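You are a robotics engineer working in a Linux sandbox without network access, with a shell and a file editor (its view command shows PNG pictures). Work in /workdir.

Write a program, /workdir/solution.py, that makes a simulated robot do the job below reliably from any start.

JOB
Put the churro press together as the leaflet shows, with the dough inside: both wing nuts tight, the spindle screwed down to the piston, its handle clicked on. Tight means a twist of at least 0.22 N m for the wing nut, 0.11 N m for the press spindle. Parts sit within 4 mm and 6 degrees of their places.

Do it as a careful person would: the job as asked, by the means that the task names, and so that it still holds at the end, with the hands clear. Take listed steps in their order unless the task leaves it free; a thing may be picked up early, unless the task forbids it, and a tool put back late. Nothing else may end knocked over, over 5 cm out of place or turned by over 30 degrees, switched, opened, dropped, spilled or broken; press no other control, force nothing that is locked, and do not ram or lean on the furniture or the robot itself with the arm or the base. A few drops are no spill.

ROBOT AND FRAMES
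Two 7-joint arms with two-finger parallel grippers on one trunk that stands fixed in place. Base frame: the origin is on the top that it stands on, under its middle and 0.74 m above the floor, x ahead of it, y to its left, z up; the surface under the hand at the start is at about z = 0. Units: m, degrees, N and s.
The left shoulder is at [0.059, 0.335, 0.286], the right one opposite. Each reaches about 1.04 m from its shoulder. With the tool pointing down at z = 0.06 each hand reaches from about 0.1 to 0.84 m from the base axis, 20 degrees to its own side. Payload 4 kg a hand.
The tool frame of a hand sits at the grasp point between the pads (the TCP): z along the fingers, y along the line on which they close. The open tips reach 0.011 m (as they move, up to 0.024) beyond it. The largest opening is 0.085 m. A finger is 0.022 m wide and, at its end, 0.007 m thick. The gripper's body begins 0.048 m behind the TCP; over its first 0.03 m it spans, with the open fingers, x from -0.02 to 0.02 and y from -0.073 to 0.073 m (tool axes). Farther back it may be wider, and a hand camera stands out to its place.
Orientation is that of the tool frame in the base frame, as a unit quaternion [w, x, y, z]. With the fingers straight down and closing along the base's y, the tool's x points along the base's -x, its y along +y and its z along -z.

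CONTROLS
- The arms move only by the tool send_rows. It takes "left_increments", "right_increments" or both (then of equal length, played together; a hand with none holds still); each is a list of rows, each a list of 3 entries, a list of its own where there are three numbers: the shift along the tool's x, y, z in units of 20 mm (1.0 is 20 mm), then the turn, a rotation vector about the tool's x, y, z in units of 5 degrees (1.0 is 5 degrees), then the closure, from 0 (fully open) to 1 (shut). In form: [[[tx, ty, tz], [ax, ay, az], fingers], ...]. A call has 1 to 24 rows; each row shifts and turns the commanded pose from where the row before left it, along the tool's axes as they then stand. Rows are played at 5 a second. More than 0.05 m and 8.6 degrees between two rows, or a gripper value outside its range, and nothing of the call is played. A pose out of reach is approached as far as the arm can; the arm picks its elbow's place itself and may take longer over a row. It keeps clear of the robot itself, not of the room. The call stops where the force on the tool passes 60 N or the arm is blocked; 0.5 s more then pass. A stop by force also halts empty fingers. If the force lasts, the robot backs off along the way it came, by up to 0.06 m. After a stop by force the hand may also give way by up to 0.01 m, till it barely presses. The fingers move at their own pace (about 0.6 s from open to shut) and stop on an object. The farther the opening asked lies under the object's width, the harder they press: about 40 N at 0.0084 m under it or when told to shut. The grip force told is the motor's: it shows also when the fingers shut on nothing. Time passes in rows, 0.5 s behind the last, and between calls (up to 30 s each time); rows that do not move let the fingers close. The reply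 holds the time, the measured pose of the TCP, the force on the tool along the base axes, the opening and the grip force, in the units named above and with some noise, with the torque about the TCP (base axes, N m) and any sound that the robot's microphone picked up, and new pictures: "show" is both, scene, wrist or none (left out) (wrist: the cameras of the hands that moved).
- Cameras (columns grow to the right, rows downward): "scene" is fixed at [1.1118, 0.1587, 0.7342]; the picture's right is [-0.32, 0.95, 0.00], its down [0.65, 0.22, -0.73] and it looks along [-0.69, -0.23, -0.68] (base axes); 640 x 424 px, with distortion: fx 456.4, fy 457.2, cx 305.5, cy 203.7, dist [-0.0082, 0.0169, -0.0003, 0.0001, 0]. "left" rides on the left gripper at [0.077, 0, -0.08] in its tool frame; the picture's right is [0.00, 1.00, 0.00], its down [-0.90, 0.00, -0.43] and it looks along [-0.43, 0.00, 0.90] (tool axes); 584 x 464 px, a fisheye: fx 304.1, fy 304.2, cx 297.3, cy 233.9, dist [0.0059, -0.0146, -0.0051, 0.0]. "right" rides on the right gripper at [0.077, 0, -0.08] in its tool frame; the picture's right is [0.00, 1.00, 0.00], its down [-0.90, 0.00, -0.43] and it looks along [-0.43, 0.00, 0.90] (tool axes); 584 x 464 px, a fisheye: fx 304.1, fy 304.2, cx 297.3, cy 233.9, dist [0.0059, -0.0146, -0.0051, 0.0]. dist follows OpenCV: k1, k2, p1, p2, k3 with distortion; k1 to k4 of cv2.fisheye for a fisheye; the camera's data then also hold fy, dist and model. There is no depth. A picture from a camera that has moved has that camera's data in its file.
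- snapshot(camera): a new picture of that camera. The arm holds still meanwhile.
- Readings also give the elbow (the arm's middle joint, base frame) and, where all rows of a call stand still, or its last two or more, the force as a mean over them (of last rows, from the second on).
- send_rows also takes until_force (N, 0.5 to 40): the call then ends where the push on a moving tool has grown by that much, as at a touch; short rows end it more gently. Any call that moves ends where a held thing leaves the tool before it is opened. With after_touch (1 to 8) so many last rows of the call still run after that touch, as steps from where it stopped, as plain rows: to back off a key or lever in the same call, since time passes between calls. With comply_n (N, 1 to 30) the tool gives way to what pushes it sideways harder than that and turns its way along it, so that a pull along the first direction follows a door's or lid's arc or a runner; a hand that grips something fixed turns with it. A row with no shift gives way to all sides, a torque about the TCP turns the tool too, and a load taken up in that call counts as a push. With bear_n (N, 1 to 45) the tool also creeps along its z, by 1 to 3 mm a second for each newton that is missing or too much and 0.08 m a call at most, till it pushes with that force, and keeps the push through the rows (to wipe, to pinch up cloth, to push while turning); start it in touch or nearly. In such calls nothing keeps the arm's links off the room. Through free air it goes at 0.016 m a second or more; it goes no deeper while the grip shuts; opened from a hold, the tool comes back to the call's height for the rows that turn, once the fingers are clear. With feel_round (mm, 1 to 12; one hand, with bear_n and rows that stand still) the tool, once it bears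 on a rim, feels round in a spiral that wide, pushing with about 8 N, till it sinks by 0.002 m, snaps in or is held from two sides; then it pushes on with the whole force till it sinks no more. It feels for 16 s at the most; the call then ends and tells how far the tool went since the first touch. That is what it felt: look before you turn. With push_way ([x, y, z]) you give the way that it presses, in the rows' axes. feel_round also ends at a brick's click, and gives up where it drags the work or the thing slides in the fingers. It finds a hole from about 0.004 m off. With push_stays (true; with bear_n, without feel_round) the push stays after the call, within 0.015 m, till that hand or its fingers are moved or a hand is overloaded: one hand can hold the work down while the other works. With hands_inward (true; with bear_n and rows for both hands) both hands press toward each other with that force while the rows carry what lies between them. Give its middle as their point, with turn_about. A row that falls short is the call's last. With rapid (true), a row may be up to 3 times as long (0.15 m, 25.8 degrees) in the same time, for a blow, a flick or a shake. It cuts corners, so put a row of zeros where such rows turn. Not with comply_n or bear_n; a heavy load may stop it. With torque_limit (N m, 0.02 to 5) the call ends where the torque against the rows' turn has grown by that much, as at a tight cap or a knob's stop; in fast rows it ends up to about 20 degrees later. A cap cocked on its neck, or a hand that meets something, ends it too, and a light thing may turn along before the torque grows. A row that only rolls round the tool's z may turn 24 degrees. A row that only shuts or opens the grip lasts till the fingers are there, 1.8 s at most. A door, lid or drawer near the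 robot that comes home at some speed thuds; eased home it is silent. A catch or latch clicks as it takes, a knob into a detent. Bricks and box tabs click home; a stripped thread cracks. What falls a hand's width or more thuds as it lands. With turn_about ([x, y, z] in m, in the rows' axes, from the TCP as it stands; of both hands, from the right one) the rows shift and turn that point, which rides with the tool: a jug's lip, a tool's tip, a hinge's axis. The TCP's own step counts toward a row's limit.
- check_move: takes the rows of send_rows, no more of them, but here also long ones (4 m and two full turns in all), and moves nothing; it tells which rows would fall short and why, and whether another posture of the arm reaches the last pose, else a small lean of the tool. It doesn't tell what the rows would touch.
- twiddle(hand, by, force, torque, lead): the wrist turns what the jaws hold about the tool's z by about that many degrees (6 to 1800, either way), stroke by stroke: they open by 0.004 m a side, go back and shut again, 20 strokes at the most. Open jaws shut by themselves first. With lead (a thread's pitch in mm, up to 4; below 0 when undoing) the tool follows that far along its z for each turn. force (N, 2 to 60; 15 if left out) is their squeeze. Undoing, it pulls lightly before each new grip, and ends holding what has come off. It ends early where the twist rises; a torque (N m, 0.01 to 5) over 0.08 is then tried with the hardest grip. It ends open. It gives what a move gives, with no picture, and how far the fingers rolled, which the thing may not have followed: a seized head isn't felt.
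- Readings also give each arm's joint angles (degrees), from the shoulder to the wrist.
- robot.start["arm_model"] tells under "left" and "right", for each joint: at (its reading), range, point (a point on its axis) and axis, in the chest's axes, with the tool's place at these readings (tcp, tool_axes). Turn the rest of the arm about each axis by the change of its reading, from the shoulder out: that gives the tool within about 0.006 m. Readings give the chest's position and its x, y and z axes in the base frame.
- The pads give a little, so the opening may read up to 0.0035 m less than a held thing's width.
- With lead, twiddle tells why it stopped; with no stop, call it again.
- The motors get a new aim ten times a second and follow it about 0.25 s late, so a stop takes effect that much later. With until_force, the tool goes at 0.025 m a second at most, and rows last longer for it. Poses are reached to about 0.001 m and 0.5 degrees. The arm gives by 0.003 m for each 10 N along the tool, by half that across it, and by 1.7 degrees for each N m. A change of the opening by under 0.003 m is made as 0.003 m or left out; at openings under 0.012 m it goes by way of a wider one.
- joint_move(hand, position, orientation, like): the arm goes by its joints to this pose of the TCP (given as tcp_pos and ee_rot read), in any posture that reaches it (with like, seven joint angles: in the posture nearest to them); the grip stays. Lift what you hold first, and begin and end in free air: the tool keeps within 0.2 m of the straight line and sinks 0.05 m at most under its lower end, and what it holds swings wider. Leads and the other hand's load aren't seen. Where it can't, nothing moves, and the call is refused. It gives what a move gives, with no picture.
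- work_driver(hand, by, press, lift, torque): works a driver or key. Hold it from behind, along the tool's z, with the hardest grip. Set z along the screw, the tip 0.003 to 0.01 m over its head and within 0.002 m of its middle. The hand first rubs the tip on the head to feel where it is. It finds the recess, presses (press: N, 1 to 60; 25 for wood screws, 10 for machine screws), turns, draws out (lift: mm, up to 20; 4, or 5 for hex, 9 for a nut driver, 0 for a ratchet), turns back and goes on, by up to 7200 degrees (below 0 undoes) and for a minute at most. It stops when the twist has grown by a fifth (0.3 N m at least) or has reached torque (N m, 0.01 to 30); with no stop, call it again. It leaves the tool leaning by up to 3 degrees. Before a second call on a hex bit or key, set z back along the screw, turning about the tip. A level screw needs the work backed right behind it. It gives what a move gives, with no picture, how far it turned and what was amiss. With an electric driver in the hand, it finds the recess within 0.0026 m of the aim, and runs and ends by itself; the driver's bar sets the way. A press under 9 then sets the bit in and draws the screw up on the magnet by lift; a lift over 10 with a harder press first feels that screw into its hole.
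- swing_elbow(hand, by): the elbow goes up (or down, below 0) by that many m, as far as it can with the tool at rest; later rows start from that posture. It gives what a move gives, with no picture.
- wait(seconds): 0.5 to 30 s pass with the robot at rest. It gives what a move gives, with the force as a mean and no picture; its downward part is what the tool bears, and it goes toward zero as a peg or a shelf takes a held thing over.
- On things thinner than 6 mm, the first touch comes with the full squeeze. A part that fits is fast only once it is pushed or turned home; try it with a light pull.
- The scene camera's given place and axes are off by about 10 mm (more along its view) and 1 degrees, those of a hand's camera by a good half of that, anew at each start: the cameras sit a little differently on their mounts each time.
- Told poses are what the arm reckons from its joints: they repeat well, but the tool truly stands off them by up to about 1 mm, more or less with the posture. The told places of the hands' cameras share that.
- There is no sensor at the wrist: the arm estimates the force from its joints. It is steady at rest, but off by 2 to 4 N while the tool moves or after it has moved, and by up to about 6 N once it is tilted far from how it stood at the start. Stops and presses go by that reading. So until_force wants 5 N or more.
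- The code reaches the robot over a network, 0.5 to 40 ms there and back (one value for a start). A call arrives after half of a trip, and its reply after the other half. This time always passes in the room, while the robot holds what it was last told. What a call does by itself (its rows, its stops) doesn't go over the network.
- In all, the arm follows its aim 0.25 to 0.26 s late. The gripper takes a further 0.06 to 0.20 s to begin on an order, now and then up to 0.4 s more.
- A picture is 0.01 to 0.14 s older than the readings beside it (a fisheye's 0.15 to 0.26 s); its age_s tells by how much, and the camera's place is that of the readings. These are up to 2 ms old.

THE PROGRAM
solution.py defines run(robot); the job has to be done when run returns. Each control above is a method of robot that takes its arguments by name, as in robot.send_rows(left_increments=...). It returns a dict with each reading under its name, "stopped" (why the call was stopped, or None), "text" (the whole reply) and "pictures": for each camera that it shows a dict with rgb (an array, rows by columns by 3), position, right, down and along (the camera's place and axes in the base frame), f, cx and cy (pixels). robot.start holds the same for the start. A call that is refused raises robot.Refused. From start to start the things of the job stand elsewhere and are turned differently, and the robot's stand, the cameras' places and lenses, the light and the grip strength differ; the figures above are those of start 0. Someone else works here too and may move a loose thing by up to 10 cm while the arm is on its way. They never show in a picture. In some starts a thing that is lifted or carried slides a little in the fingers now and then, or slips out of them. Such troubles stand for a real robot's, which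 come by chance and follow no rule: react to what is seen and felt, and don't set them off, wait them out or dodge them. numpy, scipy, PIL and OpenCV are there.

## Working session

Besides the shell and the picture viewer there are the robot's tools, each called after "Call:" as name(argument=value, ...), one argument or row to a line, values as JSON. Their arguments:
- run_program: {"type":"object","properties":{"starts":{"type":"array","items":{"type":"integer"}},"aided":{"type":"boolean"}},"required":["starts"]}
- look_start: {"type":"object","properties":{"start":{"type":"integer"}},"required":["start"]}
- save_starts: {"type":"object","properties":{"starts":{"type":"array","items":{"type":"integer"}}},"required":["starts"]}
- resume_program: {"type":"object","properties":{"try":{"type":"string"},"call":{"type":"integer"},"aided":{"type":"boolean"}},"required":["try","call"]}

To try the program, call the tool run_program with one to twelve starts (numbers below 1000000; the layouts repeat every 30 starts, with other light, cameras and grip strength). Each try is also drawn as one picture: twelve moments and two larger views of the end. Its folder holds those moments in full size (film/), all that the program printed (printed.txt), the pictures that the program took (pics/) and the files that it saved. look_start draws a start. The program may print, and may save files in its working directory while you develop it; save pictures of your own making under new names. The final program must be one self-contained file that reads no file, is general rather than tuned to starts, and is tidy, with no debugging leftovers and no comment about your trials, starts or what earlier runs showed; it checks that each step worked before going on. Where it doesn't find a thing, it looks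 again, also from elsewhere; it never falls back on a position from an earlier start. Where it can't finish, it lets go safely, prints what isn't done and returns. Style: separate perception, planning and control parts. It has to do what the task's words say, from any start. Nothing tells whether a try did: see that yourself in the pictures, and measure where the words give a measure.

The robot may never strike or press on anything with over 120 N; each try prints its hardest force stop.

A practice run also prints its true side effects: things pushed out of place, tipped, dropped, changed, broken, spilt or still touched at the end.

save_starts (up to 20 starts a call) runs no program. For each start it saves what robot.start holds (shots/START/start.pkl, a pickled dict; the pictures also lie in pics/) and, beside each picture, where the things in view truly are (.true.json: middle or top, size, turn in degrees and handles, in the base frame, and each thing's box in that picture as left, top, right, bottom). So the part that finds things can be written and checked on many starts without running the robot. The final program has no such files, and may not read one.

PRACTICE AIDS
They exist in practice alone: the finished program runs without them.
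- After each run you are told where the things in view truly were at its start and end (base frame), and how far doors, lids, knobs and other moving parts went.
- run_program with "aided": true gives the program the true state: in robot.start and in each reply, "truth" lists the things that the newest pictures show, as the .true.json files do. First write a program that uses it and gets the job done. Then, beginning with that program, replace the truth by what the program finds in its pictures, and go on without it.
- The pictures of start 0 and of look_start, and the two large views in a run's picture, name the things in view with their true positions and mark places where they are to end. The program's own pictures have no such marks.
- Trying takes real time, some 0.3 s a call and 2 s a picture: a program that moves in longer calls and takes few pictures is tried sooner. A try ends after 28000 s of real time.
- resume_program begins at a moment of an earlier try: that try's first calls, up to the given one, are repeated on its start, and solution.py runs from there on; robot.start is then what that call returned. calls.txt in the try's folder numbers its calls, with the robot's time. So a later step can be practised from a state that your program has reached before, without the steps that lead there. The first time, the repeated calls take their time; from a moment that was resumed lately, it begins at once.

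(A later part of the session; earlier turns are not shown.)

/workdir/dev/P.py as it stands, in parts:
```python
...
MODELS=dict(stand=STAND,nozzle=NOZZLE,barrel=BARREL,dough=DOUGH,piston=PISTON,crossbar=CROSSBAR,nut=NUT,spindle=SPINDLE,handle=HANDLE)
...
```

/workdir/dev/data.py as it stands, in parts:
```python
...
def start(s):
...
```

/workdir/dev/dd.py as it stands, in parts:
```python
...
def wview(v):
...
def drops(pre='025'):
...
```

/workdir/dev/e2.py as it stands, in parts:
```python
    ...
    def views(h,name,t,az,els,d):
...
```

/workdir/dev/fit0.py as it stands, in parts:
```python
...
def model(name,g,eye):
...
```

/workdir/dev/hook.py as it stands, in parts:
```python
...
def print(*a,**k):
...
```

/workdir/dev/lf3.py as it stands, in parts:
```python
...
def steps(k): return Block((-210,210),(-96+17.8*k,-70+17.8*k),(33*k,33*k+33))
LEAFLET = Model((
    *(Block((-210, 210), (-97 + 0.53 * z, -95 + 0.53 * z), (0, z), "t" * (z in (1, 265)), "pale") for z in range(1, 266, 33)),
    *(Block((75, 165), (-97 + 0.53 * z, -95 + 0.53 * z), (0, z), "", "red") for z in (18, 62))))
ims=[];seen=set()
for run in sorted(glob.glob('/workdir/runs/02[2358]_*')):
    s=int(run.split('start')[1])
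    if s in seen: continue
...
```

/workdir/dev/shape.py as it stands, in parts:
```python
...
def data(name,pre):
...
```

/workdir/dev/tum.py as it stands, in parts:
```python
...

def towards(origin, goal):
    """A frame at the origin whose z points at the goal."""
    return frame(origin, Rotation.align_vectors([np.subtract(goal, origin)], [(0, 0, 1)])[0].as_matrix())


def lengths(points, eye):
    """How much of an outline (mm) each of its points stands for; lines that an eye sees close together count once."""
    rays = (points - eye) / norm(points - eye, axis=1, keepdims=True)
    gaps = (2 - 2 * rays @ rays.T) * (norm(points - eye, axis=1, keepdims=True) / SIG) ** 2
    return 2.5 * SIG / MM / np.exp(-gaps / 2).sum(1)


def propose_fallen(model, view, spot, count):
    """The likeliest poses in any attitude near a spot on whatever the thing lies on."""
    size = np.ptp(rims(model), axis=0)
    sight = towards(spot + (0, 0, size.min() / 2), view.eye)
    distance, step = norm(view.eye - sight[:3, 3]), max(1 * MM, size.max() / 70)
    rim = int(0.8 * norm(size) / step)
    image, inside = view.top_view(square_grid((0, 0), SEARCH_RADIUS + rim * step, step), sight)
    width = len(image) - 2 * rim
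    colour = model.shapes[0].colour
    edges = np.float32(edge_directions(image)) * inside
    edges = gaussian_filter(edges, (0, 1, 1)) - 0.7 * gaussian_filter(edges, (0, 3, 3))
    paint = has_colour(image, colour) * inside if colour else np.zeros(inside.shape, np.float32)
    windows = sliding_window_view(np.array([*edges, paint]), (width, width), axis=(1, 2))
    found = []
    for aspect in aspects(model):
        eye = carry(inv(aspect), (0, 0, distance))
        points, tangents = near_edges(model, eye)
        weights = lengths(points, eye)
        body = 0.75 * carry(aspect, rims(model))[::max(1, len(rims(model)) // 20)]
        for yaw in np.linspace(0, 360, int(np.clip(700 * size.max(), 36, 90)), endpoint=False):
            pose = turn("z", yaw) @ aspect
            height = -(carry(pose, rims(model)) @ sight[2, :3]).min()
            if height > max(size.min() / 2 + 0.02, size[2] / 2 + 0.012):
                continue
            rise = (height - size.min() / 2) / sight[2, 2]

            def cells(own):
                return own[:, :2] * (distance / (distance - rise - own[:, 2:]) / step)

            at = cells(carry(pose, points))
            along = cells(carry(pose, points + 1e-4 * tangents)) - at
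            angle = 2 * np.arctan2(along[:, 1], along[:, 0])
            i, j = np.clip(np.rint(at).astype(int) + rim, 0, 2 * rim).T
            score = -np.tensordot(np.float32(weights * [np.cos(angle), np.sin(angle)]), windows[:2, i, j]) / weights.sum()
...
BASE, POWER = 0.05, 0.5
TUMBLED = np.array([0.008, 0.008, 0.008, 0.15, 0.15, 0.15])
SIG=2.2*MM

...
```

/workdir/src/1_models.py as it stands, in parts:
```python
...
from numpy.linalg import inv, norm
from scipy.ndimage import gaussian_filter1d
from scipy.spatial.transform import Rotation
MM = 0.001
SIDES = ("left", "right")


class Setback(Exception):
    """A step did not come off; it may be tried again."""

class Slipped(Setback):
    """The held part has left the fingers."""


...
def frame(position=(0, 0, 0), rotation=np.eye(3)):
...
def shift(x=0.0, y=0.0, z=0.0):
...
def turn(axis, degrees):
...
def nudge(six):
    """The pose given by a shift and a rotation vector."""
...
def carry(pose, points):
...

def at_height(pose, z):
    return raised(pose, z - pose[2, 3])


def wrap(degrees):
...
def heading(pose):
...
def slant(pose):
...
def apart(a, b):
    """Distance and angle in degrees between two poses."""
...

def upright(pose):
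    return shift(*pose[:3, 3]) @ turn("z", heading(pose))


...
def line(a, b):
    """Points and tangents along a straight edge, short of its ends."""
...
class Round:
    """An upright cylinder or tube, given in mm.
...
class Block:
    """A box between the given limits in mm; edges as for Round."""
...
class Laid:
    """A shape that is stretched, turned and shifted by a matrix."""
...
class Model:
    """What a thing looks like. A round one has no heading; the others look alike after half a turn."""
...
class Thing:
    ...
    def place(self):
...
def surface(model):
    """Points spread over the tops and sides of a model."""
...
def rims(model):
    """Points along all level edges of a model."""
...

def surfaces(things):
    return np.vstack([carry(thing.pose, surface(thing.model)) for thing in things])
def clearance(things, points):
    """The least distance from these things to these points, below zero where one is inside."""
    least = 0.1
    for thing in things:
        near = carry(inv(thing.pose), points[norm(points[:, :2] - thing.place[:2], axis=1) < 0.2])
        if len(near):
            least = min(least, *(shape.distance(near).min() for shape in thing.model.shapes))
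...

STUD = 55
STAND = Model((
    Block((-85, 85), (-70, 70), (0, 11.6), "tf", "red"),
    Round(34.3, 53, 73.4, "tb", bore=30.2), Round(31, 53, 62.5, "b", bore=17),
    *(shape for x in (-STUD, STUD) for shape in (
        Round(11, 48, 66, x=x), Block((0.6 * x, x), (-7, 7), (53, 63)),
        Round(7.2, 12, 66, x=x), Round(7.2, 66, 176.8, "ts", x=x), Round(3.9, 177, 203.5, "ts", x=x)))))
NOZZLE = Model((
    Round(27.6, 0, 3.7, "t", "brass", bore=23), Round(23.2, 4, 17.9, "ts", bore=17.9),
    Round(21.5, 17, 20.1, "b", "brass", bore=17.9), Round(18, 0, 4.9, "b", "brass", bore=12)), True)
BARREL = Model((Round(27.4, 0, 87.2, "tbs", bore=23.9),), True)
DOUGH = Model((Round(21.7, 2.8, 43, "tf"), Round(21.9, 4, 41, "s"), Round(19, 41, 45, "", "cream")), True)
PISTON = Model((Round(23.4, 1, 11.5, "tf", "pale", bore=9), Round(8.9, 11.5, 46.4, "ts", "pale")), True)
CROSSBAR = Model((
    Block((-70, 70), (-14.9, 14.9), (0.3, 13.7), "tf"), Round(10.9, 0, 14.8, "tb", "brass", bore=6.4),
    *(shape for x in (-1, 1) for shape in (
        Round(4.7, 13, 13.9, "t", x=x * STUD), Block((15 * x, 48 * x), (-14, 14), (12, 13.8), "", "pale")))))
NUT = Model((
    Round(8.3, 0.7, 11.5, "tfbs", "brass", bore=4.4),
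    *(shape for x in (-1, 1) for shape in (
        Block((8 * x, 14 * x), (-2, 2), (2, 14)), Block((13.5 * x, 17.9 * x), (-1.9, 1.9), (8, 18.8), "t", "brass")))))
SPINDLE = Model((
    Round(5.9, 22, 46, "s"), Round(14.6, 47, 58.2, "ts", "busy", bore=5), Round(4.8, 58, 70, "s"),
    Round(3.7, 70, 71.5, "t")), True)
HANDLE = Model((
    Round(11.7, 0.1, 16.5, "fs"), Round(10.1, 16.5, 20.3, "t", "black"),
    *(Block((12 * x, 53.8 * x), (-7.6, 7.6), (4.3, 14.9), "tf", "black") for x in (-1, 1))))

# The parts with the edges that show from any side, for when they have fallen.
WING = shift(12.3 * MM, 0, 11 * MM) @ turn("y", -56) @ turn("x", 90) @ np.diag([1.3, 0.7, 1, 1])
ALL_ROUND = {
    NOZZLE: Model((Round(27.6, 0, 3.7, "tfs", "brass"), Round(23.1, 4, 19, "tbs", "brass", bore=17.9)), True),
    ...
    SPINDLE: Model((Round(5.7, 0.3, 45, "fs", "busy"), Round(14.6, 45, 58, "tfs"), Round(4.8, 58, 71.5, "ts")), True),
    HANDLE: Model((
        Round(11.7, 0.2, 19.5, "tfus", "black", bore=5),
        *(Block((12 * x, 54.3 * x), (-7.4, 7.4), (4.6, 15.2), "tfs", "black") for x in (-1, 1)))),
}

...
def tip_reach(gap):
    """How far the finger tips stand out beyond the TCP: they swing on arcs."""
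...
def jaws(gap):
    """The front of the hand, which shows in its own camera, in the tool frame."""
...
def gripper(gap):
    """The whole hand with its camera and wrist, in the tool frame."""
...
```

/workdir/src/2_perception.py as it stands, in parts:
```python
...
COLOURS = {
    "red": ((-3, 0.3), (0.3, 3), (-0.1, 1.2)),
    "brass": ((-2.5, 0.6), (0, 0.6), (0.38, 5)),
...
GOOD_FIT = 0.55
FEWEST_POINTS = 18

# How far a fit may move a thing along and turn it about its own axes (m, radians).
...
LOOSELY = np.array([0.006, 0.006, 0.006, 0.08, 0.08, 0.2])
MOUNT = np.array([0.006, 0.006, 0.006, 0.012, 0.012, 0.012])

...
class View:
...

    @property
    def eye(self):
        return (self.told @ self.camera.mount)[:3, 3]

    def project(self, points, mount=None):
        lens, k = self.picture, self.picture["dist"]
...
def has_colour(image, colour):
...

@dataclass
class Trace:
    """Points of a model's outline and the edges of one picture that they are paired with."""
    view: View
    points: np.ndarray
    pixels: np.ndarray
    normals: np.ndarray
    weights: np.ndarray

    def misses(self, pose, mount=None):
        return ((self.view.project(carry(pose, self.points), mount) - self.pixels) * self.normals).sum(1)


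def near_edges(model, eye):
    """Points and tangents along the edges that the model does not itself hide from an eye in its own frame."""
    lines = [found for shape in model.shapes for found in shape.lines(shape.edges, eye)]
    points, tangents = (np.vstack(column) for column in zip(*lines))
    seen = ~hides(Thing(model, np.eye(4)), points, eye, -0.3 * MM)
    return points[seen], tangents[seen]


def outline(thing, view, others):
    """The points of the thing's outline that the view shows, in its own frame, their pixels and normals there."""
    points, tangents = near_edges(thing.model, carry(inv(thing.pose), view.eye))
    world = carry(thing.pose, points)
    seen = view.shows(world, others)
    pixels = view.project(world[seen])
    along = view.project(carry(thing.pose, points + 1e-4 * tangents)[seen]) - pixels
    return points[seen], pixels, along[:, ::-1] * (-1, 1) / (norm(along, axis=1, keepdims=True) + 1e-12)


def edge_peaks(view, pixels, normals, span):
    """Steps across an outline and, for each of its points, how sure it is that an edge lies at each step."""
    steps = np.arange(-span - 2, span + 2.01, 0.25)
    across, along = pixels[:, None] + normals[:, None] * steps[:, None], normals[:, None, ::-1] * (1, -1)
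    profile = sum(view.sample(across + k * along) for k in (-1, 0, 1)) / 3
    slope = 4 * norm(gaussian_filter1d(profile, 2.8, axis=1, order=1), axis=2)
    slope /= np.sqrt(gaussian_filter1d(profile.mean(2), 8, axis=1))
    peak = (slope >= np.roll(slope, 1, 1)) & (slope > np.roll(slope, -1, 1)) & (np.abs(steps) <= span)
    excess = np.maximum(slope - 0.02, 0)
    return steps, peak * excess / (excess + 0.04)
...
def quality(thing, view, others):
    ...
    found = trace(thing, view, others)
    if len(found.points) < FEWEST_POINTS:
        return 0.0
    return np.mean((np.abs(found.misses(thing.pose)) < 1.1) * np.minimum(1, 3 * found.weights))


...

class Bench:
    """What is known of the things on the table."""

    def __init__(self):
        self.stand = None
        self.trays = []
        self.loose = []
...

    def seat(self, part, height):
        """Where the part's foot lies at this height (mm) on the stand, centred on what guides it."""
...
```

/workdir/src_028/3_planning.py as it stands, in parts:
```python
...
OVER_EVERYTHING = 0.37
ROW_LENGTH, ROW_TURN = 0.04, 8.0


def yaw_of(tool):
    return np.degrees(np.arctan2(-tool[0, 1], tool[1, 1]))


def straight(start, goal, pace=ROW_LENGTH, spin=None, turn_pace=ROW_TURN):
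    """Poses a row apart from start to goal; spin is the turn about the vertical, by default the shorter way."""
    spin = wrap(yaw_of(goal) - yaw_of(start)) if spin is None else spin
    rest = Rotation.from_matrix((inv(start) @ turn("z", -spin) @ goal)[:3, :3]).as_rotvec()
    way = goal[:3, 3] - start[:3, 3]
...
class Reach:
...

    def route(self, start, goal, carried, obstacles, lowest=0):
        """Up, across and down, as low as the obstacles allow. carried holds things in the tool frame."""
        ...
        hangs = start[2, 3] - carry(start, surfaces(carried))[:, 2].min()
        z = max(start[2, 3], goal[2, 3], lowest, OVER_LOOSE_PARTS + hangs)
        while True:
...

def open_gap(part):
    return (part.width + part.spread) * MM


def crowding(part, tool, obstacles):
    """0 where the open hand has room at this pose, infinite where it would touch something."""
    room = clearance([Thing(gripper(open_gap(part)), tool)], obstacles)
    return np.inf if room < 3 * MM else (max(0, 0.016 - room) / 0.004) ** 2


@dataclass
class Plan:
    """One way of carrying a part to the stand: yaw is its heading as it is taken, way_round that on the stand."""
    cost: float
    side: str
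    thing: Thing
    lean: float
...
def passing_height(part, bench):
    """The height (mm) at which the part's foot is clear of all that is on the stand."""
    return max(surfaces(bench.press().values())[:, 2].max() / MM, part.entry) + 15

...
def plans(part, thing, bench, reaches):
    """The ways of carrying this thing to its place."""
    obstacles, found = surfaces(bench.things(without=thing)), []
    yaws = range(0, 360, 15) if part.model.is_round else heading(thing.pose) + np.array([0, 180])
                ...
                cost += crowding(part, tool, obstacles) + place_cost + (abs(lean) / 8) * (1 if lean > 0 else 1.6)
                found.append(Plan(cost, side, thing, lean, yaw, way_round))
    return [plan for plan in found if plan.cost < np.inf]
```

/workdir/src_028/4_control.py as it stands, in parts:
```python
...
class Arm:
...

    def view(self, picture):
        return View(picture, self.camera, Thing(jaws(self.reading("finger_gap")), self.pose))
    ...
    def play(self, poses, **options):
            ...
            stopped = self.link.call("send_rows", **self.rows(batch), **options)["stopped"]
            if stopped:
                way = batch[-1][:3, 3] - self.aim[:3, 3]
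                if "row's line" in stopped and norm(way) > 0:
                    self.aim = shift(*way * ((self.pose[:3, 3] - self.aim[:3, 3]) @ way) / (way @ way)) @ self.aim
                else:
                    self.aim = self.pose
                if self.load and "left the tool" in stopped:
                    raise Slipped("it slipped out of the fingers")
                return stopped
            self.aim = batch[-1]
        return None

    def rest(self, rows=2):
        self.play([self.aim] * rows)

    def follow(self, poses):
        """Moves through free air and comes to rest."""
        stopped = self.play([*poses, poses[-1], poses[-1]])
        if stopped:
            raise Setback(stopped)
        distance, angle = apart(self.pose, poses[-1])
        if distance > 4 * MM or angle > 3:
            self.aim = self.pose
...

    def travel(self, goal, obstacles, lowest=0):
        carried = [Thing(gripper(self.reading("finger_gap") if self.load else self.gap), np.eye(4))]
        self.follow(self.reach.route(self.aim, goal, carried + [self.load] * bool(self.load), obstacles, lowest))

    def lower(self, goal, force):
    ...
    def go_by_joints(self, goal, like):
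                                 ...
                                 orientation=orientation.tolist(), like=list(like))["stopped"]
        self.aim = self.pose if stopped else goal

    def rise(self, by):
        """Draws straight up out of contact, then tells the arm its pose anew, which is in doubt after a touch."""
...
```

```bash
cd /workdir; python - <<'E'
import re
p='src/1_models.py'; s=open(p).read()
s=s.replace('''    HANDLE: Model((
        Round(11.7, 0.2, 19.5, "tfus", "black", bore=5),
        *(Block((12 * x, 54.3 * x), (-7.4, 7.4), (4.6, 15.2), "tfs", "black") for x in (-1, 1)))),
''','''    HANDLE: Model((
        Round(11.8, 0.2, 17, "fus", "black", bore=5), Round(10.4, 16.5, 20, "t"),
        *(Laid(Round(8.2, 12, 54.5, "ts", "black"), turn("z", yaw) @ LEVER) for yaw in (0, 180)))),
''')
s=s.replace('''ALL_ROUND = {''','''LEVER = shift(z=10 * MM) @ turn("y", 90) @ np.diag([0.78, 1, 1, 1])
ALL_ROUND = {''')
s=s.replace('''
# The parts with the edges''','''LEAFLET = Model((
    *(Block((-210, 210), (0.53 * z - 97, 0.53 * z - 95), (0, z), "t" * (z in (1, 265)), "pale") for z in range(1, 266, 33)),
    *(Block((75, 165), (0.53 * z - 97, 0.53 * z - 95), (0, z), "", "red") for z in (18, 62))))
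ARM_BASE = Model((Round(70, 0, 600),))

# The parts with the edges''')
s=s.replace('''def surfaces(things):''','''def middle_of(model):
    return (rims(model).min(0) + rims(model).max(0)) / 2


@lru_cache(maxsize=64)
def core(model):
    """Some points that lie within a model's outline from whatever side it is seen."""
    return 0.25 * middle_of(model) + 0.75 * rims(model)[::max(1, len(rims(model)) // 20)]


def surfaces(things):''')
s=s.replace("from scipy.ndimage import gaussian_filter1d","from scipy.ndimage import gaussian_filter, gaussian_filter1d")
s=s.replace('''def upright(pose):''','''def towards(origin, goal):
    """A frame at the origin whose z points at the goal."""
    return frame(origin, Rotation.align_vectors([np.subtract(goal, origin)], [(0, 0, 1)])[0].as_matrix())


def upright(pose):''')
open(p,'w').write(s)

p='src/2_perception.py'; s=open(p).read()
s=s.replace('''MOUNT = np.array''','''TUMBLED = np.array([0.008, 0.008, 0.008, 0.15, 0.15, 0.15])
MOUNT = np.array''')
s=s.replace('''FEWEST_POINTS = 18
''','''SURE_FIT = 0.68
FEWEST_POINTS = 18
TILE = 0.035    # how far from a spot a fallen part is looked for
''')
s=s.replace('''class Bench:''','''def lengths(points, eye):
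    """How much of an outline (mm) each of its points stands for; lines that the eye sees close together count once."""
    distances = norm(points - eye, axis=1, keepdims=True)
    rays = (points - eye) / distances
    return 5.5 / np.exp((rays @ rays.T - 1) * (distances / (2.2 * MM)) ** 2).sum(1)


def aspects(model):
    """Turns about its middle that bring each side of the model to the top."""
    for polar in range(0, 181, 12):
        count = 1 if model.is_round else max(1, round(14 * np.sin(np.radians(polar))))
        yield from (turn("x", polar) @ turn("z", 180 * k / count) @ shift(*-middle_of(model)) for k in range(count))


def propose_fallen(model, view, spot):
    """For each attitude of a model that lies on the level of the spot, its score and its likeliest pose."""
    size, colour = np.ptp(rims(model), axis=0), model.shapes[0].colour
    sight = towards(spot + (0, 0, size.min() / 2), view.eye)
    distance, step = norm(view.eye - sight[:3, 3]), max(1 * MM, size.max() / 70)
    rim = int(0.8 * norm(size) / step)
    image, inside = view.top_view(square_grid((0, 0), TILE + rim * step, step), sight)
    width = len(image) - 2 * rim
    edges = np.float32(edge_directions(image)) * inside
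    edges = gaussian_filter(edges, (0, 1, 1)) - 0.7 * gaussian_filter(edges, (0, 3, 3))
    paint = has_colour(image, colour) * inside if colour else np.zeros(inside.shape, np.float32)
    windows = sliding_window_view(np.array([*edges, paint]), (width, width), axis=(1, 2))
    spins = [turn("z", yaw) for yaw in np.linspace(0, 360, int(np.clip(700 * size.max(), 36, 90)), endpoint=False)]
    for aspect in aspects(model):
        eye = carry(inv(aspect), (0, 0, distance))
        points, tangents = near_edges(model, eye)
        weights = lengths(points, eye)
        for pose in (spin @ aspect for spin in spins):
            height = -(carry(pose, rims(model)) @ sight[2, :3]).min()
            if height > max(size.min() / 2 + 0.02, size[2] / 2 + 0.012):
                continue
            rise = (height - size.min() / 2) / sight[2, 2]

            def cells(own):
                seen = carry(pose, own)
                return seen[:, :2] * (distance / (distance - rise - seen[:, 2:]) / step)

            def under(own):
                return np.clip(np.rint(cells(own)).astype(int) + rim, 0, 2 * rim).T

            along = cells(points + 1e-4 * tangents) - cells(points)
            angle = 2 * np.arctan2(along[:, 1], along[:, 0])
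            wanted = np.float32([np.cos(angle), np.sin(angle)] * weights / -weights.sum())
            score = (np.tensordot(wanted, windows[(slice(2), *under(points))]) - 0.05) * np.sqrt(weights.sum())
            score *= 0.5 + windows[(2, *under(core(model)))].mean(0)
            cell = np.unravel_index(np.argmax(score), score.shape)
            offset = (np.array(cell) - width // 2) * step * (distance - rise) / distance
            if score[cell] > 0:
                yield score[cell], sight @ nudge([*offset, rise, offset[1] / distance, -offset[0] / distance, 0]) @ pose


def distinct(model, scored, count):
    """The best poses of these, leaving out those that are much like a better one."""
    def alike(between):
        return norm(between[:3, 3]) < 0.008 and slant(between) < 20 and (model.is_round or abs(wrap(2 * heading(between))) < 40)

    poses = []
    for _, pose in sorted(scored, key=lambda entry: -entry[0]):
        if len(poses) < count and not any(alike(inv(pose) @ other) for other in poses):
            poses.append(pose)
    return poses


def fit_to_all(model, pose, views, others):
    """Moves a model in all six ways till its outline lies on the edges of all these views. Gives a score and the thing."""
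    slack = TUMBLED * [1, 1, 1, 1, 1, not model.is_round]
    traces = [trace(fit(Thing(model, pose), view, others, TUMBLED), view, others) for view in views]
    values = np.zeros(6)
    for tolerance in (4, 1, 0.6, 0.6):
        values = solve(lambda v: np.concatenate([t.misses(pose @ nudge(v)) for t in traces]),
                       np.concatenate([t.weights for t in traces]), slack, values, tolerance)
        thing = Thing(model, pose @ nudge(values))
        traces = [trace(thing, view, others) for view in views]
    hits = np.concatenate([t.hits(thing.pose) for t in traces])
    weights = np.concatenate([lengths(carry(thing.pose, t.points), t.view.eye) for t in traces])
    if len(hits) > 2 * FEWEST_POINTS:
        thing.worth = np.average(hits, weights=weights)
    return (thing.worth - 0.35) * weights.sum(), thing


def polish(model, pose, views, others):
    """As fit_to_all, but it also tries the model tilted a little each way."""
    best = fit_to_all(model, pose, views, others)
    for _ in range(2):
        tilted = [best[1].pose @ turn(axis, degrees) for axis in "xy" for degrees in (-7, 7)]
        best = max(best, *(fit_to_all(model, pose, views, others) for pose in tilted), key=lambda entry: entry[0])
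    return best


def is_plausible(thing, views, others):
    """Whether a fallen thing is above the table and outside the others, shows well enough and has its colour."""
    points, colour = carry(thing.pose, core(thing.model)), thing.model.shapes[0].colour
    if carry(thing.pose, rims(thing.model))[:, 2].min() < -6 * MM or clearance(others, points) < -1 * MM:
        return False
    shown = np.concatenate([view.shows(points, others) for view in views])
    if colour not in COLOURS or shown.mean() < 0.4:
        return shown.mean() >= 0.4
    return np.concatenate([has_colour(view.sample(view.project(points)[None]), colour)[0] for view in views])[shown].mean() > 0.4


def search_fallen(model, views, spots, others):
    """The thing of this model that lies in any attitude near one of these spots, or None."""
    poses = [pose for view in views for pose in distinct(
        model, [entry for spot in spots for entry in propose_fallen(model, view, spot)], 8 + len(spots))]
    fits = [fit_to_all(model, pose, views, others) for pose in poses]
    poses = distinct(model, [(score, thing.pose) for score, thing in fits if is_plausible(thing, views, others)], 3)
    fits = [polish(model, pose, views, others) for pose in poses]
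    return max((entry for entry in fits if entry[1].worth > SURE_FIT and is_plausible(entry[1], views, others)),
               key=lambda entry: entry[0], default=(0, None))[1]


def align(view, stand):
    """Shifts the scene camera so that it sees the stand where that is."""
    view.camera.mount = np.eye(4)
    seen = propose(STAND, view, stand.place, 0.06, 0, 1)[0]
    view.camera.mount = inv(view.told) @ shift(*stand.place - seen[:3, 3]) @ view.told


def find_leaflet(views):
    """The leaflet as the clearest of these pictures of the scene shows it."""
    found = [(Thing(LEAFLET, propose(LEAFLET, view, (0.3, 0), 0.45, 0, 1, range(0, 360, 3))[0]), view) for view in views]
    return max(found, key=lambda entry: likeness(*entry, ()))[0]


def novelties(before, now, known):
    """Places on the table where the scene camera sees something that it did not see before and that is not known."""
    grid, plane = square_grid((0.45, 0), 0.6, 3 * MM), shift(z=0.015)
    (old, inside), (new, _) = before.top_view(grid, plane), now.top_view(grid, plane)
    old, new = (np.log(cv2.GaussianBlur(image, (0, 0), 0.8) + 0.05) for image in (old, new))
    change = norm(new - old - np.median((new - old)[inside], 0), axis=2)
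    old_relief, new_relief = (norm(image - cv2.GaussianBlur(image, (0, 0), 8), axis=2) for image in (old, new))
    points = np.insert(grid.reshape(-1, 2), 2, plane[2, 3], 1)
    inside &= ~np.any([hides(thing, points, now.eye, 0.012) for thing in known], 0).reshape(inside.shape)
    fresh = np.clip(np.minimum(change, new_relief) - 0.06, 0, 0.15) * inside * (new_relief > old_relief)
    fresh, places = cv2.GaussianBlur(fresh, (0, 0), 5), []
    while len(places) < 5 and fresh.max() > 0.01:
        places.append(grid[np.unravel_index(np.argmax(fresh), fresh.shape)])
        fresh[norm(grid - places[-1], axis=2) < 0.06] = 0
    return places


class Bench:''')
s=s.replace('''        return ((self.view.project(carry(pose, self.points), mount) - self.pixels) * self.normals).sum(1)
''','''        return ((self.view.project(carry(pose, self.points), mount) - self.pixels) * self.normals).sum(1)

    def hits(self, pose):
        return (np.abs(self.misses(pose)) < 1.1) * np.minimum(1, 3 * self.weights)
''')
s=s.replace('''    if len(found.points) < FEWEST_POINTS:
        return 0.0
    return np.mean((np.abs(found.misses(thing.pose)) < 1.1) * np.minimum(1, 3 * found.weights))
''','''    return found.hits(thing.pose).mean() if len(found.points) >= FEWEST_POINTS else 0.0
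''')
open(p,'w').write(s)
E
cat > dev/m1.py <<'E'
"""search_fallen on the drops: true model (2x2 tiles, offset), or with 'neg' a wrong model"""
from dd import *
from multiprocessing import Pool
D=[r for r in drops() if r['truth'] and len(r['views'])==3]
neg='neg' in sys.argv
import P
def one(k):
    r=D[k]; t=r['truth']; rng=np.random.default_rng(k); name=r['model']
    if neg: name=rng.choice([n for n in MODELS if n not in('stand',name)])
    m=ALL_ROUND[MODELS[name]]; vs=[wview(v) for v in r['views']]
    oth=[Thing(MODELS[n],p) for n,p in r['bench'] if n=='stand']
    floor=0.004 if t['foot_top_z'][0]<0.02 else t['foot_top_z'][0]
    spot=np.array([*(t['centre'][:2]+rng.uniform(-0.055,0.055,2)),floor]); t0=time.time()
    P.SURE_FIT=0.4
    b=search_fallen(m,vs,[spot+(x,y,0) for x in(-TILE,TILE) for y in(-TILE,TILE)],oth)
    s=f"{k:2d} {r['id']:5s} {r['model']:8s} z{t['foot_top_z'][0]*1e3:3.0f} tilt {t['tilt']:3.0f} -> {name if neg else ''} "
    if b:
        c=carry(b.pose,middle_of(m)); near=min(r['all'],key=lambda a:norm(c-a['centre']))
        s+=f"{slant(b.pose):3.0f} err {norm(c-t['centre'])*1e3:4.1f} q{b.worth:.2f}"+(f" near {near['name']} {norm(c-near['centre'])*1e3:.0f}" if neg else '')
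    return s+f" {time.time()-t0:.0f}s",b and b.pose
if __name__=='__main__':
    cv2.setNumThreads(1); names=[a for a in sys.argv[1:] if a!='neg']
    ks=[k for k in sorted(range(len(D)),key=lambda k:D[k]['model']) if not names or D[k]['model'] in names]; out={}
    with Pool(2) as p:
        for k,(s,res) in zip(ks,p.imap(one,ks)): print(s,flush=True); out[k]=res
    pickle.dump(out,open('/workdir/dev/m1%s.pkl'%('neg' if neg else ''),'wb'))
E
cd dev; export OMP_NUM_THREADS=1 OPENBLAS_NUM_THREADS=1; (python m1.py > m1.txt 2>&1; python m1.py neg > m1neg.txt 2>&1) & sleep 240; cat m1.txt
```

```text
 1 1:1   barrel   z 67 tilt   0 ->  179 err  1.2 q0.80 16s
10 20:1  barrel   z 67 tilt   0 ->  178 err  2.2 q0.75 16s
17 24:1  barrel   z -1 tilt  90 ->   91 err  1.1 q0.85 15s
33 28:1  barrel   z -6 tilt  90 ->   90 err  1.6 q0.89 14s
42 29:1  barrel   z 57 tilt  21 ->   21 err  1.0 q0.91 15s
51 3:1   barrel   z  2 tilt 167 ->   13 err  2.0 q0.85 15s
60 8:1   barrel   z  4 tilt   0 ->  180 err  0.8 q0.83 15s
 4 1:4   crossbar z  4 tilt   0 ->    7 err  1.3 q0.87 22s
13 20:4  crossbar z  4 tilt  13 ->   13 err  1.4 q0.93 23s
20 24:4  crossbar z  0 tilt 172 ->  171 err  2.0 q0.89 22s
27 26:4  crossbar z  9 tilt  87 ->   99 err  2.6 q0.87 21s
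36 28:4  crossbar z  4 tilt   0 ->    1 err  2.3 q0.99 23s
45 29:4  crossbar z  4 tilt   6 ->   10 err  0.9 q0.93 20s
54 3:4   crossbar z  0 tilt  90 ->   89 err  2.5 q0.87 21s
 2 1:2   dough    z -5 tilt  90 ->   90 err  1.1 q0.90 9s
11 20:2  dough    z  0 tilt  90 ->   90 err  1.0 q0.88 9s
18 24:2  dough    z  4 tilt   0 ->    0 err  1.7 q0.96 10s
25 26:2  dough    z -3 tilt  90 ->   88 err  1.5 q0.94 9s
34 28:2  dough    z  4 tilt   0 ->    0 err  3.0 q0.98 10s
43 29:2  dough    z  0 tilt 180 ->  179 err  3.1 q0.98 9s
52 3:2   dough    z -7 tilt  90 ->   91 err  2.7 q0.94 9s
61 8:2   dough    z  4 tilt   0 ->    9 err  4.2 q0.69 9s
 8 1:8   handle   z  4 tilt   0 ->    4 err  1.3 q0.87 27s
31 26:8  handle   z205 tilt   5 ->    6 err  2.6 q0.63 29s
40 28:8  handle   z  4 tilt   0 ->    6 err  2.8 q0.92 27s
49 29:8  handle   z  4 tilt   5 ->    5 err  2.7 q0.90 26s
```

```bash
cd /workdir/dev; pgrep -af m1.py | head -3; tail -n +27 m1.txt; wc -l m1neg.txt
```

```text
58 3:8   handle   z -1 tilt  16 ->   20 err  1.5 q0.87 25s
66 8:7   handle   z  4 tilt   0 ->    1 err  0.8 q0.89 26s
 0 1:0   nozzle   z 63 tilt   0 ->   9s
 9 20:0  nozzle   z 63 tilt   0 ->   12s
16 24:0  nozzle   z  4 tilt   0 ->    0 err  1.2 q0.94 12s
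24 26:0  nozzle   z 63 tilt   0 ->   10s
32 28:0  nozzle   z -7 tilt 150 ->  150 err  1.7 q0.96 12s
41 29:0  nozzle   z  4 tilt   0 ->    1 err  1.4 q0.92 12s
50 3:0   nozzle   z 63 tilt   0 ->   10s
59 8:0   nozzle   z 63 tilt   0 ->   9s
 5 1:5   nut      z -1 tilt 128 ->  134 err  1.3 q0.79 35s
 6 1:6   nut      z199 tilt   0 ->    2 err  1.4 q0.74 37s
14 20:5  nut      z -1 tilt 128 ->  131 err  2.1 q0.79 36s
21 24:5  nut      z199 tilt   0 ->    3 err  0.6 q0.75 38s
22 24:6  nut      z -6 tilt  90 ->   89 err  0.4 q0.84 36s
28 26:5  nut      z  0 tilt   0 ->    7 err  1.3 q0.89 37s
29 26:6  nut      z199 tilt   0 ->    2 err  1.0 q0.76 38s
37 28:5  nut      z  4 tilt   0 ->    3 err 100.3 q0.93 37swc: m1neg.txt: No such file or directory
```

```bash
cd /workdir; grep "^RES" runs/027_start3/log.txt | head -9 | cut -c1-200; grep -c . runs/027_start3/log.txt; tail -5 runs/027_start3/log.txt | cut -c1-400; python - <<'E'
import sys; sys.path.insert(0,'dev')
import data
d,T=data.start(0)
for t in T: print(t['name'],t['size'])
E
```

```text
RES handle [-44.9, 42.6, -68.5, 110.1, -68.7, 52.5, 127.5] [-37.6, 29.6, -38.5, 109.5, -74.8, 79.8, 41.6]
RES handle [-29.6, 22.0, -64.1, 78.2, -20.2, 69.3, 64.9] [38.1, 12.2, 41.0, 74.6, -53.3, 95.3, -93.4]
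RES handle [18.6, 11.6, 7.7, 80.0, -46.4, 81.2, -6.7] [38.1, 12.1, 40.7, 74.4, -52.9, 95.1, -93.6]
RES first wing nut [-44.7, 43.0, -68.5, 110.1, -68.8, 52.7, 128.0] [-37.9, 30.0, -39.2, 109.1, -74.3, 79.6, 41.3]
RES first wing nut [-29.7, 21.8, -63.9, 78.5, -20.6, 69.0, 65.2] [37.1, 12.1, 39.4, 74.4, -52.6, 95.0, -93.7]
RES first wing nut [18.9, 11.7, 7.9, 80.0, -46.3, 81.1, -7.0] [37.6, 12.2, 40.3, 74.3, -53.0, 95.3, -93.7]
RES nozzle [-44.6, 43.1, -68.5, 109.8, -68.5, 52.7, 127.4] [-38.2, 29.9, -39.5, 109.5, -74.5, 79.4, 41.4]
222
  File "solution.py", line 870, in call
    raise Setback(f"{control} was refused: {refusal}") from None
<run_path>.Setback: joint_move was refused: it found no way there; nothing moved

real 625
stand [0.17, 0.14, 0.205]
nozzle [0.055, 0.055, 0.02]
barrel [0.055, 0.055, 0.088]
dough [0.044, 0.044, 0.045]
piston [0.046, 0.046, 0.048]
crossbar [0.14, 0.03, 0.014]
nut [0.038, 0.017, 0.02]
nut [0.038, 0.017, 0.02]
spindle [0.03, 0.03, 0.072]
handle [0.11, 0.024, 0.02]
leaflet [0.42, 0.193, 0.265]
tray [0.27, 0.32, 0.012]
tray [0.27, 0.32, 0.026]
```

```bash
cd /workdir; tail -1 runs/029_start48/log.txt | cut -c1-200; grep dict_keys runs/029_start48/log.txt | cut -c1-300; python - <<'E'
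def sub(s,a,b,n=1):
    assert s.count(a)>=1,a
    assert n!=1 or s.count(a)==1,(a,s.count(a))
    return s.replace(a,b)
p='src/1_models.py'; s=open(p).read()
s=sub(s,'''class Slipped(Setback):
    """The held part has left the fingers."""
''','''class Refusal(Setback):
    """The robot did not take an order."""


class Astray(Setback):
    """The part does not stand where it can be taken in the usual way."""


class Slipped(Setback):
    """The held thing has left the fingers."""

    def __init__(self, thing):
        super().__init__("it slipped out of the fingers")
        self.thing = thing
''')
s=sub(s,'''def at_height(pose, z):''','''def backed(tool, by):
    return tool @ shift(z=-by)


def at_height(pose, z):''')
s=sub(s,'''    """The least distance from these things to these points, below zero where one is inside."""
    least = 0.1
    for thing in things:
        near = carry(inv(thing.pose), points[norm(points[:, :2] - thing.place[:2], axis=1) < 0.2])
''','''    """The least distance, up to 4 cm, from these things to these points; below zero where one is inside."""
    least = 0.04
    for thing in things:
        near, edges = carry(inv(thing.pose), points), rims(thing.model)
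        near = near[((near > edges.min(0) - 0.04) & (near < edges.max(0) + 0.04)).all(1)]
''')
s=sub(s,'''STUD = 55
''','''def room_between(some, others):
    return min(clearance(some, surfaces(others)), clearance(others, surfaces(some)))


STUD = 55
''')
s+='''
# Other places by which a fallen part can be picked up: its width, x and z there (mm) and the axis that the pads close on.
PINCHES = {
    NOZZLE: [(55.2, 0, 2, "y")],
    BARREL: [(54.8, 0, 22, "y")],
    DOUGH: [(44.4, 0, 11, "y")],
    PISTON: [(46.6, 0, 6, "y")],
    CROSSBAR: [(29.9, 35, 7, "y"), (14, 45, 7, "z")],
    NUT: [(38, 0, 13, "x")],
    SPINDLE: [(11.7, 0, 25, "y")],
    HANDLE: [(16, 38, 10, "y"), (12.5, 44, 10, "z")],
}
REVERSIBLE = (BARREL, DOUGH)
'''
open(p,'w').write(s)

p='src/2_perception.py'; s=open(p).read()
s=sub(s,'''    def __init__(self):
        self.stand = None
''','''    def __init__(self, shoulders):
        self.arm_bases = [Thing(ARM_BASE, shift(*shoulder[:2])) for shoulder in shoulders]
        self.leaflet = []
        self.stand = None
''')
s=sub(s,'''    def seat(self, part, height):''','''    def obstacles(self):
        return [*self.things(), *self.leaflet]

    def top(self):
        return surfaces(self.press().values())[:, 2].max()

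    def seat(self, part, height):''')
open(p,'w').write(s)

p='src/3_planning.py'; s=open(p).read()
s=sub(s,'''def straight(start, goal, pace=ROW_LENGTH, spin=None, turn_pace=ROW_TURN):
    """Poses a row apart from start to goal; spin is the turn about the vertical, by default the shorter way."""
    spin = wrap(yaw_of(goal) - yaw_of(start)) if spin is None else spin
''','''def straight(start, goal, pace=ROW_LENGTH, spin=0, turn_pace=ROW_TURN):
    """Poses a row apart from start to goal; spin degrees of the turn are made about the vertical."""
''')
s=sub(s,'''def open_gap(part):
    return (part.width + part.spread) * MM


def crowding(part, tool, obstacles):
    """0 where the open hand has room at this pose, infinite where it would touch something."""
    room = clearance([Thing(gripper(open_gap(part)), tool)], obstacles)
    return np.inf if room < 3 * MM else (max(0, 0.016 - room) / 0.004) ** 2


@dataclass
class Plan:
    """One way of carrying a part to the stand: yaw is its heading as it is taken, way_round that on the stand."""
    cost: float
    side: str
''','''def open_gap(part, width=None):
    return ((width or part.width) + part.spread) * MM


def tightness(room):
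    """0 where there is room enough, infinite where things would touch."""
    return np.inf if room < 3 * MM else (max(0, 0.016 - room) / 0.004) ** 2


def crowding(part, tool, obstacles):
    return tightness(clearance([Thing(gripper(open_gap(part)), tool)], obstacles))


@dataclass
class Plan:
    """One way of carrying a part to the stand: yaw is its heading as it is taken, way_round that on the stand."""
    cost: float
    side: str
    tool: np.ndarray
''')
s=sub(s,'''max(surfaces(bench.press().values())[:, 2].max() / MM, part.entry)''','''max(bench.top() / MM, part.entry)''')
s=sub(s,'''surfaces(bench.things(without=thing)), []''','''surfaces([*bench.things(without=thing), *bench.arm_bases]), []''')
s=sub(s,'''Plan(cost, side, thing, lean''','''Plan(cost, side, tool, thing, lean''')
s+='''

@dataclass
class Rescue:
    """One way of picking up a fallen part.

    hold is the tool in the part's frame; taking is that of the other hand, if that has to take the part over.
    """
    cost: float
    side: str
    tool: np.ndarray
    hold: np.ndarray
    width: float
    taking: np.ndarray = None


def spins(model, step):
    return [turn("z", yaw) for yaw in range(0, 360, step if model.is_round else 180)]


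@lru_cache(maxsize=16)
def pinches(part):
    """The cost, hold and width of each grip on a part other than the usual ones."""
    body, found = np.vstack([surface(part.model), rims(ALL_ROUND[part.model])]), []
    for (width, x, z, axis), angle, side, depth in product(PINCHES[part.model], range(0, 360, 15), (0, 180), (3, 6, 10)):
        across = {"x": turn("z", 90), "y": np.eye(4), "z": turn("x", 90)}[axis]
        hold = backed(shift(x * MM, 0, z * MM) @ across @ turn("y", angle) @ turn("z", side), tip_reach(width * MM) - depth * MM)
        if clearance([Thing(gripper((width + 4) * MM), hold)], body) > 0:
            found += [((10 - depth) / 2, spin @ hold, width) for spin in spins(part.model, 15)]
    return found


def levelled(tool, width):
    """The tool, rolled about its finger tips till they close along a level line."""
    tips = shift(z=tip_reach(width * MM))
    return tool @ tips @ turn("x", np.degrees(np.arctan2(tool[2, 1], -tool[2, 2]))) @ inv(tips)


@lru_cache(maxsize=16)
def moving_gripper(narrow, wide):
    """The hand with all the room that its fingers need to move between these openings."""
    return Model((*gripper(narrow).shapes, *jaws(wide).shapes[:6]))


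def takings(part, hold, width, leans):
    """The cost and hold of each way in which a second hand can take a part from one that has this hold on it."""
    giver = moving_gripper(width * MM, (width + LETTING_GO) * MM)
    taker = moving_gripper(part.width * MM, open_gap(part))
    found = []
    for spin, lean in product(spins(part.model, 30), leans):
        taking = spin @ holding(part, lean)
        room = room_between([Thing(giver, hold)], [Thing(taker, taking)])
        if room > 3 * MM:
            room = min(room, room_between([Thing(giver, backed(hold, 0.02))], [Thing(taker, taking)]),
                       room_between([Thing(giver, hold)], [Thing(taker, backed(taking, 0.02))]))
            found.append((tightness(room) / 2 + abs(lean) / 8, taking))
    return [entry for entry in found if entry[0] < np.inf]


def fit_leans(part, bench, reach):
    """The leans of the usual hold with which this arm can put the part on the stand."""
    return [lean for lean in LEANS if min(placings(part, bench, reach, holding(part, lean)), default=[np.inf])[0] < np.inf]


def rescues(part, pose, bench, reaches):
    """The ways of picking up a part that lies at this pose, in any attitude."""
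    floor = max(0, carry(pose, rims(ALL_ROUND[part.model]))[:, 2].min())
    obstacles = [*bench.obstacles(), *bench.arm_bases]
    leans = {side: fit_leans(part, bench, reach) for side, reach in reaches.items()}
    usual = [(abs(lean) / 8, spin @ holding(part, lean), part.width, lean) for spin in spins(part.model, 15) for lean in LEANS]
    found = []
    for cost, hold, width, lean in [*usual, *((cost + 8, hold, width, None) for cost, hold, width in pinches(part))]:
        tool = levelled(pose @ hold, width)
        tilt, askew = 180 - slant(tool), apart(tool, pose @ hold)[1]
        if tilt < 60 and askew < 26 and carry(tool, surface(gripper(width * MM)))[:, 2].min() > floor + 1.5 * MM:
            found += [(Rescue(cost + (tilt / 18) ** 2 + (askew / 8) ** 2 + reach.strain(tool), side, tool, hold, width), lean)
                      for side, reach in reaches.items() if lean is None or lean in leans[side]]
    kept = []
    for rescue, lean in sorted(found, key=lambda entry: entry[0].cost):
        if len(kept) == 40 or rescue.cost == np.inf:
            break
        hand = moving_gripper(rescue.width * MM, open_gap(part, rescue.width))
        rescue.cost += tightness(room_between([Thing(hand, backed(rescue.tool, by)) for by in (0, 0.025, STAND_OFF)], obstacles))
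        if lean is None and rescue.cost < np.inf:
            cost, rescue.taking = min(takings(part, rescue.hold, rescue.width, leans[OTHER[rescue.side]]),
                                      key=lambda entry: entry[0], default=(np.inf, None))
            rescue.cost += cost
        kept += [rescue] * bool(rescue.cost < np.inf)
    return kept


def meetings(part, rescue):
    """Poses of the part at which the two hands face each other across the middle, the easiest first."""
    given, taken = rescue.hold[:3, 2], rescue.taking[:3, 2]
    across = towards(MEETING, MEETING + (0, 1 if rescue.side == "right" else -1, 0))
    own = towards(middle_of(part.model), middle_of(part.model) + given - taken)
    poses = [across @ turn("z", degrees) @ inv(own) for degrees in range(0, 360, 30)]
    return sorted(poses, key=lambda pose: pose[:3, :3] @ (given + taken) @ (-1, 0, 1) - 0.1 * (pose @ rescue.taking)[2, 0])
'''
s=sub(s,'''ROW_LENGTH, ROW_TURN = 0.04, 8.0
''','''ROW_LENGTH, ROW_TURN = 0.04, 8.0
STAND_OFF = 0.05                  # from where a hand goes straight in to a fallen part
MEETING = np.array([0.45, 0, 0.45])
LETTING_GO = 12                   # mm by which a hand opens as it passes a part on
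''')
open(p,'w').write(s)
p='src/1_models.py'; s=open(p).read()
s=sub(s,'''SIDES = ("left", "right")
''','''SIDES = ("left", "right")
OTHER = {"left": "right", "right": "left"}
''')
open(p,'w').write(s)

p='src/4_control.py'; s=open(p).read()
s=sub(s,'''raise Setback(f"{control} was refused''','''raise Refusal(f"{control} was refused''')
s=sub(s,'''    def view(self, picture):''','''    @property
    def hand(self):
        return Thing(gripper(self.reading("finger_gap")), self.pose)

    def view(self, picture):''')
s=sub(s,'''            if stopped:
                way = batch[-1][:3, 3] - self.aim[:3, 3]
                if "row's line" in stopped and norm(way) > 0:
                    self.aim = shift(*way * ((self.pose[:3, 3] - self.aim[:3, 3]) @ way) / (way @ way)) @ self.aim
                else:
                    self.aim = self.pose
                if self.load and "left the tool" in stopped:
                    raise Slipped("it slipped out of the fingers")
                return stopped
            self.aim = batch[-1]
        return None
''','''            way = batch[-1][:3, 3] - self.aim[:3, 3]
            if not stopped:
                self.aim = batch[-1]
            elif "row's line" in stopped and norm(way) > 0:
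                self.aim = shift(*way * ((self.pose[:3, 3] - self.aim[:3, 3]) @ way) / (way @ way)) @ self.aim
            else:
                self.aim = self.pose
            self.check_load(stopped)
            if stopped:
                return stopped
        return None

    def check_load(self, stopped):
        if self.load and ("left the tool" in (stopped or "") or self.reading("finger_gap") < 3 * MM):
            lost, self.load = self.held[0], None
            raise Slipped(lost)

    def can_follow(self, poses):
        some = poses[::-int(np.ceil(len(poses) / 24))][::-1]
        return "fall short" not in self.link.call("check_move", **self.rows(some))["text"]
''')
s=sub(s,'''distance > 4 * MM or angle > 3''','''distance > 6 * MM or angle > 3''')
s=sub(s,'''    def travel(self, goal, obstacles, lowest=0):
        carried = [Thing(gripper(self.reading("finger_gap") if self.load else self.gap), np.eye(4))]
        self.follow(self.reach.route(self.aim, goal, carried + [self.load] * bool(self.load), obstacles, lowest))
''','''    def route(self, goal, obstacles):
        carried = [Thing(gripper(self.reading("finger_gap") if self.load else self.gap), np.eye(4))]
        return self.reach.route(self.aim, goal, carried + [self.load] * bool(self.load), surfaces(obstacles))
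''')
s=sub(s,'''        self.aim = self.pose if stopped else goal
''','''        self.aim = self.pose if stopped else goal
        self.check_load(stopped)
''')
open(p,'w').write(s)
p='src/3_planning.py'; s=open(p).read()
s=sub(s,'''obstacles, lowest=0):''','''obstacles):''')
s=sub(s,'''goal[2, 3], lowest, OVER''','''goal[2, 3], OVER''')
open(p,'w').write(s)
E
grep -n "lowest" src/*; cat dev/m1.txt | tail -n +45; cat dev/m1neg.txt
```

```text
real 31
dict_keys(['stopped', 'text', 'left hand would fall short', 'pictures'])
src/5_job.py:32:    def travel(self, goal, lowest=0):
src/5_job.py:33:        self.arm.travel(goal, surfaces(self.bench.things()), lowest)
38 28:6  nut      z  9 tilt  90 ->   94 err  2.5 q0.84 35s
46 29:5  nut      z  4 tilt   0 ->    2 err  1.5 q0.87 36s
47 29:6  nut      z -1 tilt 128 ->  130 err  1.6 q0.79 38s
55 3:5   nut      z  4 tilt   0 ->    2 err 102.6 q0.88 38s
56 3:6   nut      z -2 tilt  90 ->   91 err  1.5 q0.88 40s
63 8:4   nut      z 15 tilt   0 ->   15 err  2.2 q0.81 39s
64 8:5   nut      z  4 tilt   0 ->    1 err  1.0 q0.84 43s
 3 1:3   piston   z  4 tilt   0 ->    2 err  1.4 q0.92 11s
12 20:3  piston   z-13 tilt 112 ->  110 err  1.3 q0.85 11s
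19 24:3  piston   z -3 tilt  29 ->   28 err  1.9 q0.89 11s
26 26:3  piston   z  4 tilt   0 ->    1 err  1.2 q0.86 11s
35 28:3  piston   z-22 tilt 112 ->  112 err  1.7 q0.79 11s
44 29:3  piston   z 56 tilt  22 ->  136 err 12.4 q0.48 11s
53 3:3   piston   z  4 tilt   0 ->    1 err  1.4 q0.88 11s
62 8:3   piston   z  4 tilt   0 ->    1 err  0.5 q0.84 12s
 7 1:7   spindle  z 73 tilt  26 ->   24 err  0.9 q0.61 12scat: dev/m1neg.txt: No such file or directory
```

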